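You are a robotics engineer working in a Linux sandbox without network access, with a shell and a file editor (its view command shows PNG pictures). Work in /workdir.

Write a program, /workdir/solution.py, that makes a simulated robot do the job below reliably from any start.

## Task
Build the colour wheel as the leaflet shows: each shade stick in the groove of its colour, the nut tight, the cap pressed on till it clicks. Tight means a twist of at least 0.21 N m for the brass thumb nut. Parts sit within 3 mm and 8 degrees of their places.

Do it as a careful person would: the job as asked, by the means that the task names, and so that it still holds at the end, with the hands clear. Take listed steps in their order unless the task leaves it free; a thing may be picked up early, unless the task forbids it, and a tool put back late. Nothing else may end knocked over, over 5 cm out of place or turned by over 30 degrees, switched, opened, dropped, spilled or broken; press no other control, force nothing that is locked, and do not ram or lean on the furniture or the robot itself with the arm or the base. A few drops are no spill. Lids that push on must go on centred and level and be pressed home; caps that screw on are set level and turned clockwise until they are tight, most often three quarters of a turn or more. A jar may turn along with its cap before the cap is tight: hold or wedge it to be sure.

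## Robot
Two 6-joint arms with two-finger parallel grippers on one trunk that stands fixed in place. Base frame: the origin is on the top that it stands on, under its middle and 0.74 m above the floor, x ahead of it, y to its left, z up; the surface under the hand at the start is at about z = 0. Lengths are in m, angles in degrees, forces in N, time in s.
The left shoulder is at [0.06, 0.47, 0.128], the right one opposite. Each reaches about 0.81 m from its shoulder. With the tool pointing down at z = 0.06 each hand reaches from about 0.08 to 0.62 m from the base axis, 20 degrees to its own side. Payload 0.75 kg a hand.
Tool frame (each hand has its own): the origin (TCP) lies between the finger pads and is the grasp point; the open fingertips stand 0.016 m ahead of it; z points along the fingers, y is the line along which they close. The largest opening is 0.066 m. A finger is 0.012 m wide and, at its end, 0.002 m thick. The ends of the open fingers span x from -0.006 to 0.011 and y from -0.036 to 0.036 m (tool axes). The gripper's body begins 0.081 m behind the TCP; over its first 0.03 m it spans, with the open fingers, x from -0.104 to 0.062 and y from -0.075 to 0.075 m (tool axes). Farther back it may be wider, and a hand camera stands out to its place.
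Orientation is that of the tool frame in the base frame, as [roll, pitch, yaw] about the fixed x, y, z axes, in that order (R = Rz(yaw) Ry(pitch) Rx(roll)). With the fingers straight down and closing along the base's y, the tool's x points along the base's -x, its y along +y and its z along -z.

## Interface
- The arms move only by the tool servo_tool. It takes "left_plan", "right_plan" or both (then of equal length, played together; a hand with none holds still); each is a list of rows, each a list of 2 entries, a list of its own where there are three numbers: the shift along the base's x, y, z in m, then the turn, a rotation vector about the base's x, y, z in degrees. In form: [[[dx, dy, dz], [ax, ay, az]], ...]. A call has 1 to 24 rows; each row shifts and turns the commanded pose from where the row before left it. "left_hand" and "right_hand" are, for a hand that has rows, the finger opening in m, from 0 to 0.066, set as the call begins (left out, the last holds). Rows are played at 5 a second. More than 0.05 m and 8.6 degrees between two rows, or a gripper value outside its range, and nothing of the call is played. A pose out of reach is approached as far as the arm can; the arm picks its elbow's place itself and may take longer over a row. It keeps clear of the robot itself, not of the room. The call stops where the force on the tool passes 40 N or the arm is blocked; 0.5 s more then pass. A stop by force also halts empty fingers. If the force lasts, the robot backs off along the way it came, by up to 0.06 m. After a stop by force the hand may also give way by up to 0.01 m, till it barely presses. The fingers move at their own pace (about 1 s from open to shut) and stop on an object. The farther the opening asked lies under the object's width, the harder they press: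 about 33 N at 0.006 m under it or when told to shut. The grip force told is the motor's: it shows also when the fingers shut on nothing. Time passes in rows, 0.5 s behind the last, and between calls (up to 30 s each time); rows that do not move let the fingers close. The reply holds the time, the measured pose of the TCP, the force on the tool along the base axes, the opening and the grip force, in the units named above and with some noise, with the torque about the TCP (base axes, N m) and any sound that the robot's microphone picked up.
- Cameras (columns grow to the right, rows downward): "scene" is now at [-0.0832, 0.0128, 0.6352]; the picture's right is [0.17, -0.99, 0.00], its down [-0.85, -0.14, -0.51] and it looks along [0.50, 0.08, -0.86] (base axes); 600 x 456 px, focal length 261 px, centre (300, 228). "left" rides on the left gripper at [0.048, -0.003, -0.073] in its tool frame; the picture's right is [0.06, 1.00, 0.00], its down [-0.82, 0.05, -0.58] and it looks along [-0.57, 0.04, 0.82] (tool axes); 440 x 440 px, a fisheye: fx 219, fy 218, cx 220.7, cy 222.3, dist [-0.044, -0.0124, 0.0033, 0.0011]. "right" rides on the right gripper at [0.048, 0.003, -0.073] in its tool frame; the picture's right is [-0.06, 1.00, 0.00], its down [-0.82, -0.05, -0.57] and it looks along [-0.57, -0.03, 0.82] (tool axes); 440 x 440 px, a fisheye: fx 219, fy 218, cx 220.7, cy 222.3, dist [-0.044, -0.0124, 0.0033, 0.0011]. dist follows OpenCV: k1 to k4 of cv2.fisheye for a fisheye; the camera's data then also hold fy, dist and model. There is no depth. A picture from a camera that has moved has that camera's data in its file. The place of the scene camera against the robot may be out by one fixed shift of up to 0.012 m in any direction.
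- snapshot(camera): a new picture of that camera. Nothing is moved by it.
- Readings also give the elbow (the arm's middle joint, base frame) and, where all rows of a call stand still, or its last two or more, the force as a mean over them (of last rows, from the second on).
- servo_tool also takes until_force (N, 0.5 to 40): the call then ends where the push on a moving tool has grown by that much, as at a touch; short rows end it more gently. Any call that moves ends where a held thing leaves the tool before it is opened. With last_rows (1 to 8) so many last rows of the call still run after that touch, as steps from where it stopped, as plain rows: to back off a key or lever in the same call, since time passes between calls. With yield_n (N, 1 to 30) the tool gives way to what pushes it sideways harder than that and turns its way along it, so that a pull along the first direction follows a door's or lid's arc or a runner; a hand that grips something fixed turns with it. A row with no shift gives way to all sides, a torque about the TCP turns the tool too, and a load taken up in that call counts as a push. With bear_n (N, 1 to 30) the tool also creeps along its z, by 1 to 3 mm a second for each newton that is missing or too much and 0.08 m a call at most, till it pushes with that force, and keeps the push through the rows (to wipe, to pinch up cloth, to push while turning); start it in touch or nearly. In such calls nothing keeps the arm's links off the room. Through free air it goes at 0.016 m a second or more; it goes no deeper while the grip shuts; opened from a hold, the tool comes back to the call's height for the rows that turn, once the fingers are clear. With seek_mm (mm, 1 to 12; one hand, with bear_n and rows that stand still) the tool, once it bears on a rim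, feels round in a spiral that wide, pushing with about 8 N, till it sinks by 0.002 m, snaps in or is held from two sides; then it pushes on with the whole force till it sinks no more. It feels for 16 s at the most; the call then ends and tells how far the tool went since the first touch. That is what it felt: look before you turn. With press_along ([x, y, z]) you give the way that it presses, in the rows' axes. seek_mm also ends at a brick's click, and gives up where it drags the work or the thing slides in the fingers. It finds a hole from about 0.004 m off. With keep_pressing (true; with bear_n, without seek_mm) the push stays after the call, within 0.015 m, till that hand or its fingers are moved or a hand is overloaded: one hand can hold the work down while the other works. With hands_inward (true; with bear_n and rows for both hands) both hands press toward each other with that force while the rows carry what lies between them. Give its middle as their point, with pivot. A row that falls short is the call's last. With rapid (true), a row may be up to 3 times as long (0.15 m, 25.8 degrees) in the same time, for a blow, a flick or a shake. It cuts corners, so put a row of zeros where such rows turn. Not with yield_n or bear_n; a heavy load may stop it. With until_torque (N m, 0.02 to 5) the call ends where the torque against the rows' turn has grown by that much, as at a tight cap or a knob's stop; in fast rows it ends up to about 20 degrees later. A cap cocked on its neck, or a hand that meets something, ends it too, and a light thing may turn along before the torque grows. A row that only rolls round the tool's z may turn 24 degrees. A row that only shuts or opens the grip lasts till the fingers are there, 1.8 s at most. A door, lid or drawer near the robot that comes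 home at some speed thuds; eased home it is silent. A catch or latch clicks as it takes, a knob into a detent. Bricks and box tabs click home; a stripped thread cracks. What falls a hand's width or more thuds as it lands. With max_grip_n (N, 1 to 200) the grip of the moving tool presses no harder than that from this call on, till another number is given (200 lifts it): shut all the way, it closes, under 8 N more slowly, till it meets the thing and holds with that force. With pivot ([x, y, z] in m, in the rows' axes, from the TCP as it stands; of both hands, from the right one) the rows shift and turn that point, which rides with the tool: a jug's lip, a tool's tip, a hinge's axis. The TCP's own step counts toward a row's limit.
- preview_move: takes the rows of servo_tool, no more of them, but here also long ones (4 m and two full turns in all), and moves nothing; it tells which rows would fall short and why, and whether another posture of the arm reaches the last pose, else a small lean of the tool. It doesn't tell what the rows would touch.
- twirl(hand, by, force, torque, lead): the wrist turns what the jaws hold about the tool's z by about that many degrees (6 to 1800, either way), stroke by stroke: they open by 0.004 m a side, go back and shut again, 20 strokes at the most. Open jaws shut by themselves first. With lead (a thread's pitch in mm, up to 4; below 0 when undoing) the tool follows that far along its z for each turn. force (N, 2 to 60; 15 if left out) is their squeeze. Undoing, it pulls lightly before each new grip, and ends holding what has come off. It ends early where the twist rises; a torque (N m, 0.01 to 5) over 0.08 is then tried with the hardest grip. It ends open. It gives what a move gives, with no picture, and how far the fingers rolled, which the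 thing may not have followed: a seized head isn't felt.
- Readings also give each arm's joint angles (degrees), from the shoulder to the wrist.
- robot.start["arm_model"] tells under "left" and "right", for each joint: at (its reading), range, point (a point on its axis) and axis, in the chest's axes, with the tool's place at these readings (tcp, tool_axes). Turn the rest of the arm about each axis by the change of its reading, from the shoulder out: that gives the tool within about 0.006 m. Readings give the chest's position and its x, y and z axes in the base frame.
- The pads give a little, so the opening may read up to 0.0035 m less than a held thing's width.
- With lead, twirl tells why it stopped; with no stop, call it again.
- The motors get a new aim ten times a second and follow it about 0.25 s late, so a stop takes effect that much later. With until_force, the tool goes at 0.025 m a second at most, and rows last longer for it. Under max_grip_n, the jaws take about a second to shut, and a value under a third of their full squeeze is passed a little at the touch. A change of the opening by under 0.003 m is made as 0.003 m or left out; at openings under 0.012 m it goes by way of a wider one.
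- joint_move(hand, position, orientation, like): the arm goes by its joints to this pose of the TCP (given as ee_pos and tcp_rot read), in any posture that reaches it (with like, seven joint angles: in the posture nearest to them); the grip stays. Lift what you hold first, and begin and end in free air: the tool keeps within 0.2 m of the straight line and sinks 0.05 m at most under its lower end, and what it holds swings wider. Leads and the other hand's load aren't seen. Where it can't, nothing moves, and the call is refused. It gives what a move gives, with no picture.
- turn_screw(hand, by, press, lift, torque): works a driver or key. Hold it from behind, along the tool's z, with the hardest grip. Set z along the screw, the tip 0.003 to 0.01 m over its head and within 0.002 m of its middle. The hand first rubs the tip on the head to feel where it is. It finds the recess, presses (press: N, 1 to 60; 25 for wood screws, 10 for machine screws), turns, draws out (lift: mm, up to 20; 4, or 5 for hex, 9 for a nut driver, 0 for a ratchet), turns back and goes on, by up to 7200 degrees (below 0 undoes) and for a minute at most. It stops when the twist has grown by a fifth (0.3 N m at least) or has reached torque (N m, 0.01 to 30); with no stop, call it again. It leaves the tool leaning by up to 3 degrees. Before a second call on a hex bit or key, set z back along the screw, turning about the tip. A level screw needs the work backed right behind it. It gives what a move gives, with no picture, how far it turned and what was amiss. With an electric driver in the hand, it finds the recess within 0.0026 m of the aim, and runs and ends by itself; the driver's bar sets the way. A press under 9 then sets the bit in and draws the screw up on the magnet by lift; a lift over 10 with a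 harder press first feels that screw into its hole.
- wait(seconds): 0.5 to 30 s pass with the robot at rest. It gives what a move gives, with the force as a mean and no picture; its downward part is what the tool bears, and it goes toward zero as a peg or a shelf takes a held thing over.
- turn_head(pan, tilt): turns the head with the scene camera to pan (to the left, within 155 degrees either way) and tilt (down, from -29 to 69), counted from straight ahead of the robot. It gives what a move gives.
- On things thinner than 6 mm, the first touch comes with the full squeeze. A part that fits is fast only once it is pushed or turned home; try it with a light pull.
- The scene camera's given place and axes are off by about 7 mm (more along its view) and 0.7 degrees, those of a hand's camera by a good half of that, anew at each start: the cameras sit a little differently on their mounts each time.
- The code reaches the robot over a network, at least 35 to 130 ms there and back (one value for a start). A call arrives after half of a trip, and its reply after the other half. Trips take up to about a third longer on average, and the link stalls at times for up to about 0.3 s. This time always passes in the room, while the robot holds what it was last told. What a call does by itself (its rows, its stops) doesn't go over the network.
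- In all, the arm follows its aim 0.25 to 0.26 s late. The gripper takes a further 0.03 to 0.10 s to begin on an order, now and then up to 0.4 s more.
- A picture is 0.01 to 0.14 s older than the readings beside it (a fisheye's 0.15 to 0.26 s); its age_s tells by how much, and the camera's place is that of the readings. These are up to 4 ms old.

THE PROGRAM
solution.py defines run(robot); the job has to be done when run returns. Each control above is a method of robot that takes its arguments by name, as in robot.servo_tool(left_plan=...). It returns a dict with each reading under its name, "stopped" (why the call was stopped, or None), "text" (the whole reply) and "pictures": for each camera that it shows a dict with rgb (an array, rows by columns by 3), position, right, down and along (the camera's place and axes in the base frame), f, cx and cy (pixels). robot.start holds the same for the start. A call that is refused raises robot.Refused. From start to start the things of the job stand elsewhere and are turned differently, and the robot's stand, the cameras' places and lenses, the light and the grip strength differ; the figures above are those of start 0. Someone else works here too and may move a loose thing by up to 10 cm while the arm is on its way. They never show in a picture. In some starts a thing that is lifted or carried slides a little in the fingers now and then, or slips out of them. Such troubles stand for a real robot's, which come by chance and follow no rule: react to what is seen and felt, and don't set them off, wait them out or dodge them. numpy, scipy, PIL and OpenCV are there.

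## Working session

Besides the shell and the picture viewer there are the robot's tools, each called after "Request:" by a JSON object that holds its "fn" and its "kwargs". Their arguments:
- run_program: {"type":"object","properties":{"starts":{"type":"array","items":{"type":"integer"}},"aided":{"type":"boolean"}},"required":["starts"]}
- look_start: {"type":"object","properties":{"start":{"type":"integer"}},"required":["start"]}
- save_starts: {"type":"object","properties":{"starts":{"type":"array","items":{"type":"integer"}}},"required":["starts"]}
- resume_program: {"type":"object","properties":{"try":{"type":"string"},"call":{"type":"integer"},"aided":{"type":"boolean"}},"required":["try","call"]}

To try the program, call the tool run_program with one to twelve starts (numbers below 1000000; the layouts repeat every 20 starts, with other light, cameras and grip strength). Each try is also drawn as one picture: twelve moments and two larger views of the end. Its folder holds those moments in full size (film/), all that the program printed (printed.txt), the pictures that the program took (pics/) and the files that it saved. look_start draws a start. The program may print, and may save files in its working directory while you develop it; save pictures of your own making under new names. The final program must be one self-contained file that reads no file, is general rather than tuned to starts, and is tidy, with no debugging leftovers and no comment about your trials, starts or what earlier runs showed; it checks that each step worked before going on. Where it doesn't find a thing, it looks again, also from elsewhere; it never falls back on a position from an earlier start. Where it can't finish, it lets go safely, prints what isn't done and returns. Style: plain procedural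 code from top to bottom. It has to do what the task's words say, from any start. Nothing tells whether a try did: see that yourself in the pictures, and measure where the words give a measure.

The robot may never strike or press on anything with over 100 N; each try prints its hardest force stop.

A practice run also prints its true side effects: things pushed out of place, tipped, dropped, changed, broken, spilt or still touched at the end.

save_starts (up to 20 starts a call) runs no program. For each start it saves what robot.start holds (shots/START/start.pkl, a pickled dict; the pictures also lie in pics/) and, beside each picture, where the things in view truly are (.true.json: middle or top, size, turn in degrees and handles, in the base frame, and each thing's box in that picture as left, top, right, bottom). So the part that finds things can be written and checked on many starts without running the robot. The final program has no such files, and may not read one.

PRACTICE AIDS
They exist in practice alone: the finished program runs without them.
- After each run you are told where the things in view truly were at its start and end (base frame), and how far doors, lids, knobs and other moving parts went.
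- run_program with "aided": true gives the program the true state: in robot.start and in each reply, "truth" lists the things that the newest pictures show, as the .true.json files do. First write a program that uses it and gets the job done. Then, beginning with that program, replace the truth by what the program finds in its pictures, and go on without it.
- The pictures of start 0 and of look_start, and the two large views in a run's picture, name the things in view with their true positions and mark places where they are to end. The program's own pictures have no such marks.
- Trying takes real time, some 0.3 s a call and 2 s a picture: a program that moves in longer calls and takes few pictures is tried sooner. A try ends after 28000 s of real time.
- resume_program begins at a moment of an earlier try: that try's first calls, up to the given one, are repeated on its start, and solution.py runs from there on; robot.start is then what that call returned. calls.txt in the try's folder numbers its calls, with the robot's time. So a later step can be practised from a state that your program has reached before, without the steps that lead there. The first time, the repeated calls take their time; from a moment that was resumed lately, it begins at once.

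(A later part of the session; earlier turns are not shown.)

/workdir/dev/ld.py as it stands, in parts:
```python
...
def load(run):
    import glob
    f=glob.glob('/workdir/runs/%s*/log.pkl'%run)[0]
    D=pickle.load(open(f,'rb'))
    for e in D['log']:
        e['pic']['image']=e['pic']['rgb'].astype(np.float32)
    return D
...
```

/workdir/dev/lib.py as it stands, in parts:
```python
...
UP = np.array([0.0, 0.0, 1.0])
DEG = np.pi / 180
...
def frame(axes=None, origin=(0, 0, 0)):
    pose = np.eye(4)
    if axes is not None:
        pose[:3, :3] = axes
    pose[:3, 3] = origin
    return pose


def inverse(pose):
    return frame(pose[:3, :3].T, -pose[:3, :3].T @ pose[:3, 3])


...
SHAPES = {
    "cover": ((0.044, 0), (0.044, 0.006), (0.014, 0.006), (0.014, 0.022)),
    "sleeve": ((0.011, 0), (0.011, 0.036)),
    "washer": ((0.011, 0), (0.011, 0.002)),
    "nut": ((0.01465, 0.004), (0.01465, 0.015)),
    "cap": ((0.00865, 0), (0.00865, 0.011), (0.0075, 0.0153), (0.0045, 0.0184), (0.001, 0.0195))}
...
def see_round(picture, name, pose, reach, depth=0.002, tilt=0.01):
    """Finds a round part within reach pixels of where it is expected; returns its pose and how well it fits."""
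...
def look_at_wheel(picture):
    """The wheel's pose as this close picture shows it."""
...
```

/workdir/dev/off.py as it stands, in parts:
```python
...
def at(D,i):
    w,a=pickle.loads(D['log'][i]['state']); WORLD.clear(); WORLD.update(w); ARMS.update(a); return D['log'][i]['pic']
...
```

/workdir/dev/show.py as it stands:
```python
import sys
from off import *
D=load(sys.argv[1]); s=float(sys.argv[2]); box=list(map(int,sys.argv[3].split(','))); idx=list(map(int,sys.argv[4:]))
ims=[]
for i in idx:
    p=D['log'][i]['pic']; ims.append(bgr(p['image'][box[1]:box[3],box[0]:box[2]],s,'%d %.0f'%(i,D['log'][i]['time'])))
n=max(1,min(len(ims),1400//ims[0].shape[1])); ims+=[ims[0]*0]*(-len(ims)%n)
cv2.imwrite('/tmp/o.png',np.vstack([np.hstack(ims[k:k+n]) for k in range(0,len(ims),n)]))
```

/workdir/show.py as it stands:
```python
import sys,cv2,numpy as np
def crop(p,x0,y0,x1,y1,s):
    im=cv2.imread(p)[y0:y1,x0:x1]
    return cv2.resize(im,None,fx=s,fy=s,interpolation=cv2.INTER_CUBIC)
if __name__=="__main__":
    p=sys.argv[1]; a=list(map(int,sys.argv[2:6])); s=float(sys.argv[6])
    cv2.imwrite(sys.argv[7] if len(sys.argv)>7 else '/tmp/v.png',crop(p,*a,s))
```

Request:
{"fn": "resume_program", "kwargs": {"try": "027_start0", "call": 743}}

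```text
start 0: the program ran to its end; ended at 1085 s after 60 calls; force stops 0; side effects: none; picture: runs/030_start0/film.png
truly, at the start (base frame, m): wheel stand middle [0.319, 0.002, 0.071], turned -91.0 degrees; red shade stick middle [0.347, 0.253, 0.019], turned 89.0 degrees; orange shade stick middle [0.379, -0.227, 0.019], turned -91.0 degrees; yellow shade stick middle [0.215, 0.256, 0.019], turned 89.0 degrees; green shade stick middle [0.247, -0.224, 0.019], turned -91.0 degrees; teal shade stick middle [0.435, 0.251, 0.019], turned 89.0 degrees; blue shade stick middle [0.291, -0.225, 0.019], turned -91.0 degrees; purple shade stick middle [0.259, 0.255, 0.019], turned 89.0 degrees; pink shade stick middle [0.423, -0.228, 0.019], turned -91.0 degrees; brown shade stick middle [0.203, -0.223, 0.019], turned -91.0 degrees; black shade stick middle [0.391, 0.252, 0.019], turned 89.0 degrees; grey shade stick middle [0.335, -0.226, 0.019], turned -91.0 degrees; white shade stick middle [0.303, 0.254, 0.019], turned 89.0 degrees; black wheel cover middle [0.393, 0.147, 0.019], turned -91.0 degrees; pink grip sleeve middle [0.446, -0.154, 0.026], turned 139.0 degrees; wide washer middle [0.316, -0.136, 0.017], turned -91.0 degrees
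truly, at the end (base frame, m): wheel stand middle [0.32, 0.001, 0.071], turned -92.0 degrees; red shade stick middle [0.386, -0.001, 0.048], turned -1.0 degrees; orange shade stick middle [0.376, -0.034, 0.048], turned -31.0 degrees; yellow shade stick middle [0.351, -0.057, 0.048], turned -62.0 degrees; green shade stick middle [0.317, -0.065, 0.048], turned -93.0 degrees; teal shade stick middle [0.285, -0.055, 0.048], turned -122.0 degrees; blue shade stick middle [0.261, -0.031, 0.048], turned -151.0 degrees; purple shade stick middle [0.254, 0.003, 0.048], turned 178.0 degrees; pink shade stick middle [0.263, 0.036, 0.048], turned 148.0 degrees; brown shade stick middle [0.288, 0.06, 0.048], turned 118.0 degrees; black shade stick middle [0.322, 0.067, 0.048], turned 88.0 degrees; grey shade stick middle [0.355, 0.057, 0.048], turned 58.0 degrees; white shade stick middle [0.378, 0.032, 0.048], turned 28.0 degrees; black wheel cover middle [0.32, 0.001, 0.059], turned -94.0 degrees; pink grip sleeve middle [0.32, 0.001, 0.088], turned 168.0 degrees; wide washer middle [0.32, 0.001, 0.107], turned -36.0 degrees
[1035] twist 0.3021456824271325
[1039] 0.061559569888990626
[1043] [256.7 146.9   9.9] [0. 0. 0.]
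[1067] MARK over call 782
[1070] 0.004 [ 2.8 -4.3  6.4] [-1.1  1.2 84.8] [1.3 0.5 0.1] [ 4.4  0.  17.4] []
[1071] 0.008 [ 6.2 -9.4 11.5] [-0.9  1.2 84.4] [1.8 0.6 0.1] [ 4.4  0.  17.5] []
[1073] 0.012 [  6.1 -10.1  11.5] [-0.9  1.3 83.3] [1.9 0.3 0. ] [ 4.4  0.1 17.6] []
[1074] 0.016 [ 4.8 -5.1 15.3] [-0.8  1.2 82.7] [2.1 0.4 0.1] [ 4.3  0.  17.8] []
[1076] 0.020 [ 3.3 -5.5 16.8] [-0.7  1.  82.5] [1.5 0.5 0.1] [ 4.2 -0.  17.9] []
[1077] 0.024 [ 1.2  1.5 18.6] [-0.8  1.  82.7] [1.4 0.6 0.1] [ 4.4 -0.1 17.7] []
[1079] 0.028 [ 2.5 -4.7 20.3] [-0.3  0.2 81. ] [ 0.8  0.4 -0.1] [ 4.2  0.1 17.7] []
[1080] 0.032 [ 2.3 -2.6 22.7] [-0.2  0.  80.8] [ 0.6  0.1 -0.1] [ 4.1  0.1 17.7] ['heard: snap']
[1084] 0.08263118814659792
[1084] MARK rest call 803
```

```bash
cd /workdir/dev; grep -v "step err\|look " ../runs/030_start0/trace.txt | cut -c1-170 | head -50; python show.py 030 1.5 0,0,440,440 0 4 -2 -1
```

```text
[1035] twist 0.3021456824271325
[1037]    fingers 0.044 0.0442 0.1
[1039]    wheel [ 1.  -0.3  0. ] [-0.1  0.  -0.1] 117
[1039]    see nut [ 0.4  0.1 -0.4] [ 0.3 -0.6 -0. ] at [318.    2.6 108.3] [ 0.3 -0.4 -2. ] share 0.78
[1039] 0.061559569888990626
[1043]   travel left [269.5 104.8  78. ] [180.    0.  120.2] err [ -1.1   0.6 -11.1] [-0.2 -1.6 -1. ] F [  7.7 -12.1   0.3]
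[1043]    anyhow cap [256.7 146.9   9.9] [-0. -0.  0.] 1.0 True
[1043] [256.7 146.9   9.9] [0. 0. 0.]
[1043] PLAN cap 0.4 0.0 left [ 0.  -0.  18.4] [180.  10. 120.]
[1047]   travel left [256.7 146.9  63.2] [180.  10. 120.] err [ -1.1  -0.6 -15.8] [ 0.4 -1.6 -0.7] F [1.8 0.1 4.5]
[1047]    see cap [-0.5  1.2  1.4] [ 0.1 -0.1 -0. ] at [256.2 148.1  11.3] [ 0.1 -0.1 -0. ] share 0.93
[1049]    see cap [0.1 0.5 0.3] [-0. -0.  0.] at [256.3 148.6  11.5] [-0. -0. -0.] share 0.90
[1053]    fingers 0.0 0.0169 15.9
[1055]    see cap [ 0.7 -0.  -0.9] [-0.3  0.3 -0. ] at [256.3 149.3  25.6] [ 0.3  0.4 -0.2] share 0.90
[1055]    held [ 3.2  0.1 19.3] [-171.6   -5.4  119.8] in seat [-64.9 144.4 -99.6] [0.1 0.2 1.7]
[1061]   travel left [316.5   2.7 171.3] [179.7   9.7 118.3] err [-0.1  1.8 -0.3] [-0.   0.2 -0.2] F [-7.7 13.4 -4.6]
[1061]    see cap [-0.3  0.2  0.4] [-0.5  0.3 -0. ] at [316.6   1.1 152.4] [-0.4  0.4 -1.6] share 0.72
[1061]    held [ 3.5 -0.  18.9] [-172.1   -5.7  119.7] in seat [-0.2 -1.5 27.7] [-0.5  0.2  0.2]
[1061]    wheel [ 0.9 -0.4 -0.3] [-0.   0.  -0.1] 127
[1063]   travel left [317.5   1.8 170.7] [179.1   9.5 118.1] err [0.5 1.8 0.8] [ 0.2 -0.2  0.1] F [-5.5  9.2 -2.9]
[1063]    see cap [0.  0.1 0.2] [-0.5 -0.5  0. ] at [317.1   0.5 150.8] [-0.6 -0.1 -2.1] share 0.83
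[1063]    held [ 3.5  0.  18.7] [-172.7   -5.2  119.8] in seat [ 0.3 -2.2 26.1] [-0.8 -0.3 -0.2]
[1065]    see cap [-0.1  0.2  0.2] [-0.   0.4 -0. ] at [317.6   2.2 139.8] [ 0.3  0.7 -2.1] share 0.86
[1065]    held [ 3.7 -0.  18.5] [-172.7   -5.6  119.7] in seat [ 0.9 -0.5 15.1] [ 0.2  0.5 -0.3]
[1067]    see cap [-0.5  0.8  1.3] [0.7 0.3 0. ] at [316.4   3.7 131.9] [ 1.1  0.7 -1.8] share 0.90
[1067]    held [ 4.4  0.  17.1] [-172.    -5.9  119.7] in seat [-0.4  1.   7.2] [1.  0.5 0.1]
[1067] MARK over call 782
[1068]    fingers 0.0 0.0165 32.6
[1070]    see cap [ 0.1 -0.1 -0.3] [0.7 0.3 0. ] at [316.5   3.5 131.2] [ 1.4  0.7 -1.9] share 0.91
[1070]    held [ 4.4  0.  17.4] [-171.3   -6.2  119.7] in seat [-0.2  0.8  6.5] [1.3 0.5 0. ]
[1070] 0.004 [ 2.8 -4.3  6.4] [-1.1  1.2 84.8] [1.3 0.5 0.1] [ 4.4  0.  17.4] []
[1071]    see cap [ 0.   0.  -0.1] [0.6 0.1 0. ] at [316.8   3.5 130.8] [ 1.9  0.8 -1.9] share 0.94
[1071]    held [ 4.4  0.  17.5] [-170.7   -6.4  119.6] in seat [-0.   0.8  6.1] [1.8 0.6 0. ]
[1071] 0.008 [ 6.2 -9.4 11.5] [-0.9  1.2 84.4] [1.8 0.6 0.1] [ 4.4  0.  17.5] []
[1073]    see cap [ 0.   0.  -0.1] [ 0.5 -0.1 -0. ] at [316.7   3.6 129.7] [ 2.   0.5 -2. ] share 0.94
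[1073]    held [ 4.4  0.1 17.6] [-170.2   -6.3  119.6] in seat [-0.1  0.9  5. ] [ 1.9  0.3 -0.1]
[1073] 0.012 [  6.1 -10.1  11.5] [-0.9  1.3 83.3] [1.9 0.3 0. ] [ 4.4  0.1 17.6] []
[1074]    see cap [ 0.  -0.1 -0.2] [0.3 0.2 0. ] at [316.8   3.5 129.2] [ 2.2  0.7 -1.9] share 0.84
[1074]    held [ 4.3  0.  17.8] [-169.9   -6.5  119.6] in seat [0.1 0.8 4.4] [2.1 0.5 0. ]
[1074] 0.016 [ 4.8 -5.1 15.3] [-0.8  1.2 82.7] [2.1 0.4 0.1] [ 4.3  0.  17.8] []
[1076]    see cap [ 0.  -0.1 -0.1] [-0.2  0.4 -0. ] at [316.9   3.3 129. ] [ 1.6  0.7 -1.9] share 0.88
[1076]    held [ 4.2 -0.  17.9] [-170.1   -6.8  119.6] in seat [0.1 0.6 4.2] [ 1.5  0.5 -0. ]
[1076] 0.020 [ 3.3 -5.5 16.8] [-0.7  1.  82.5] [1.5 0.5 0.1] [ 4.2 -0.  17.9] []
[1077]    see cap [-0.1  0.1  0.1] [0.1 0.2 0. ] at [316.9   3.2 129.2] [ 1.5  0.8 -1.9] share 0.87
[1077]    held [ 4.4 -0.1 17.7] [-169.9   -7.   119.5] in seat [0.1 0.5 4.5] [ 1.4  0.6 -0. ]
[1077] 0.024 [ 1.2  1.5 18.6] [-0.8  1.  82.7] [1.4 0.6 0.1] [ 4.4 -0.1 17.7] []
[1079]    see cap [ 0.2 -0.1  0.1] [-0.2 -0.   0. ] at [317.3   2.5 127.5] [ 1.   0.6 -2.1] share 0.88
[1079]    held [ 4.2  0.1 17.7] [-170.1   -7.   119.5] in seat [ 0.5 -0.2  2.8] [ 0.8  0.4 -0.2]
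[1079] 0.028 [ 2.5 -4.7 20.3] [-0.3  0.2 81. ] [ 0.8  0.4 -0.1] [ 4.2  0.1 17.7] []
[1080]    ! None ['heard: snap']
```

View /tmp/o.png

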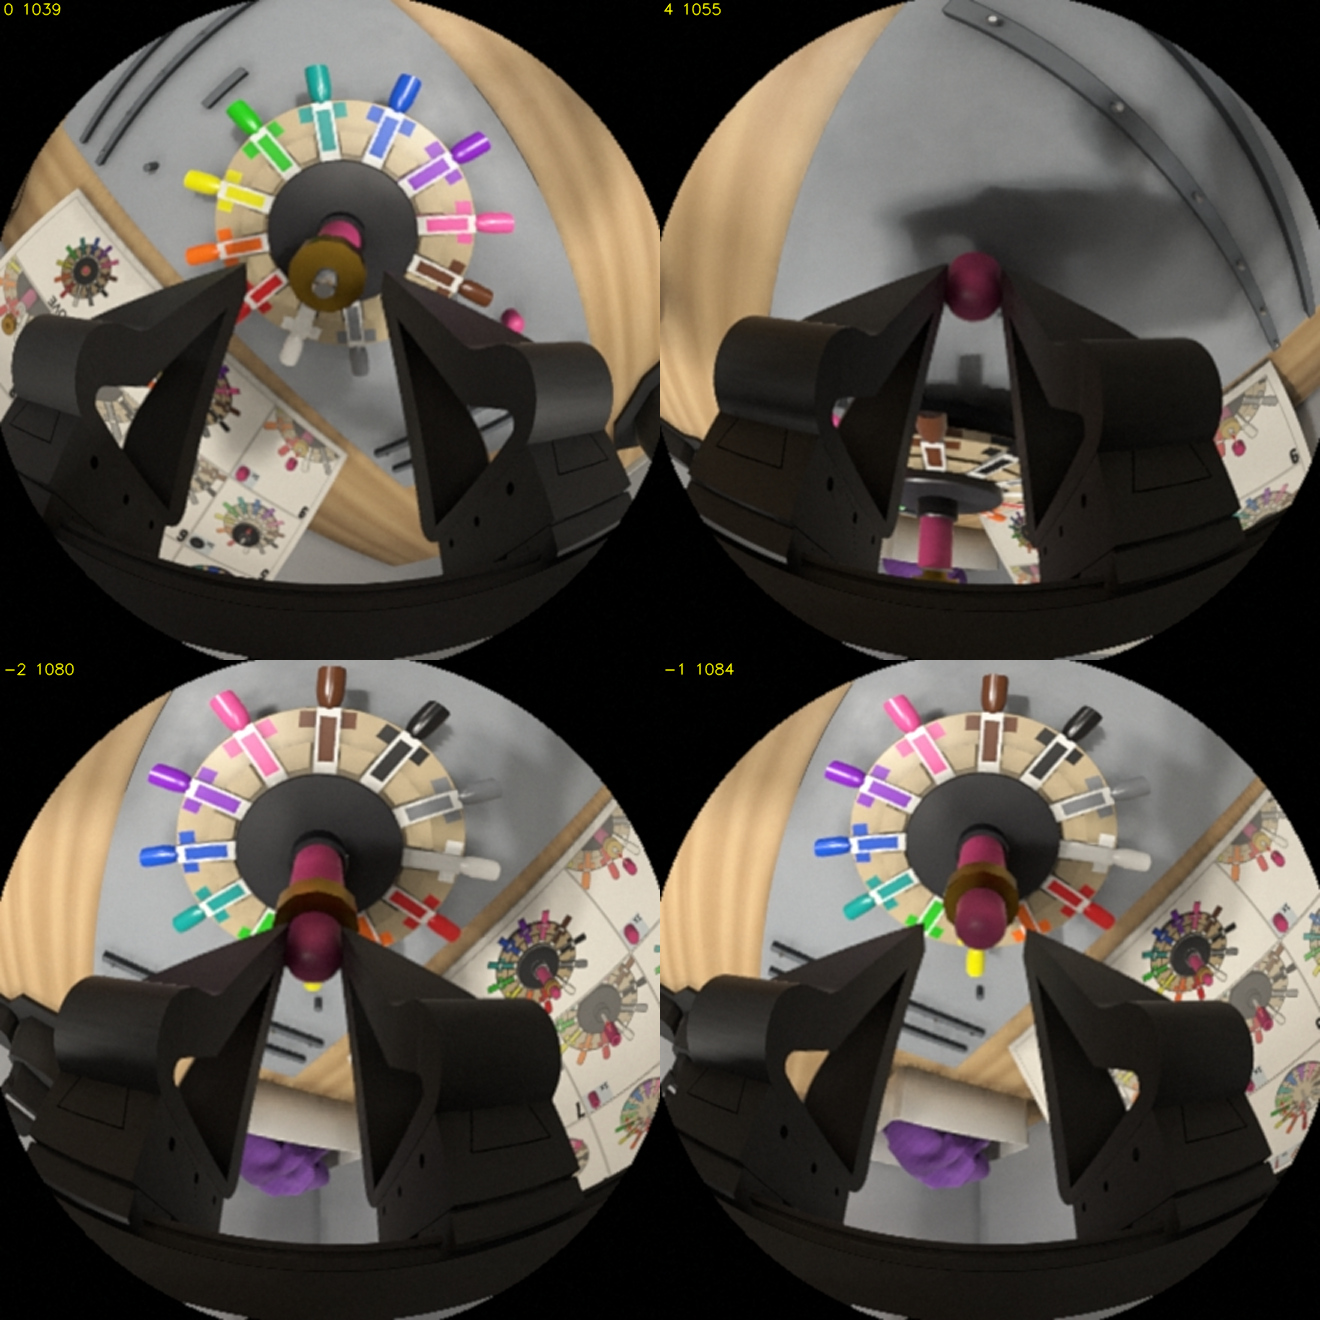

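```bash
cd /workdir/dev; cat > q11.py <<'EOF'
from off import *
import dev.lib as L
D=load('030'); n=len(D['log'])
def dome(R,h,top=None):
    top=top or R
    return ((R,0),(R,h))+tuple((R*np.cos(a*DEG),h+top*np.sin(a*DEG)) for a in (28,56,84))
for nm,S in (('old',L.SHAPES['cap']),('8.8/10.7',dome(.0088,.0107)),('9/10.5',dome(.009,.0105)),('9/12/7.5',dome(.009,.012,.0075)),('8.9/13/6.5',dome(.0089,.013,.0065)),('8.9/9/10.5',dome(.0089,.009,.0105))):
    L.SHAPES['cap']=S; print(nm)
    out=[]
    for i in (1,2,3):
        p=at(D,i); T=frame(None,[0.2563,0.148,0.008])
        for k in range(2): T,sh=see_round(p,'cap',T,6,0.01,0.002)
        out.append('%s %.2f'%((T[:3,3]*1e3).round(1),sh))
    print('  table',*out); out=[]
    for i in (n-2,n-1):
        p=at(D,i); W=look_at_wheel(p); T=W@frame(None,UP*0.08)
        for k in range(2): T,sh=see_round(p,'cap',T,6,0.01,0.005)
        out.append('%s %.2f'%(((inverse(W)@T)[:3,3]*1e3).round(1),sh))
    print('  post',*out)
EOF
python q11.py; python show.py 030 6 180,130,260,230 3 4 -2 -1;  grep -h -B1 -A22 'cap"' ../shots/*/pics/*.true.json | tr -d ' \n' | cut -c1-500
```

```text
old
  table [256.7 147.   12. ] 1.00 [256.  148.5  12.2] 0.96 [256.3 148.6  11.6] 0.90
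  post [-0.6  0.6 81.2] 0.91 [-1.2  2.1 82.8] 0.97
8.8/10.7
  table [256.8 147.    9.7] 1.00 [256.4 147.8  10.7] 0.96 [256.6 148.   10.6] 0.93
  post [-0.4  0.3 80.9] 0.88 [-1.   1.7 82.2] 1.00
9/10.5
  table [256.9 147.    6.5] 1.00 [256.8 146.9   8.6] 0.96 [257.1 147.1   9. ] 0.89
  post [-0.1 -0.3 80. ] 0.75 [-0.4  0.9 80.8] 1.00
9/12/7.5
  table [256.9 147.    5. ] 1.00 [257.2 146.2   6.3] 1.00 [257.5 146.5   7.7] 0.97
  post [ 0.5 -1.2 78.3] 0.83 [-0.   0.1 79. ] 0.90
8.9/13/6.5
  table [256.9 147.    5.7] 1.00 [257.1 146.4   6.5] 1.00 [257.5 146.6   7.5] 0.97
  post [ 0.6 -1.6 77.5] 0.82 [ 0.  -0.1 78.3] 0.90
8.9/9/10.5
  table [256.9 147.    9.6] 1.00 [256.3 148.1  12. ] 1.00 [256.6 148.   10.9] 0.83
  post [-0.8  0.9 82.1] 0.60 [-1.1  2.1 83.4] 1.00
```

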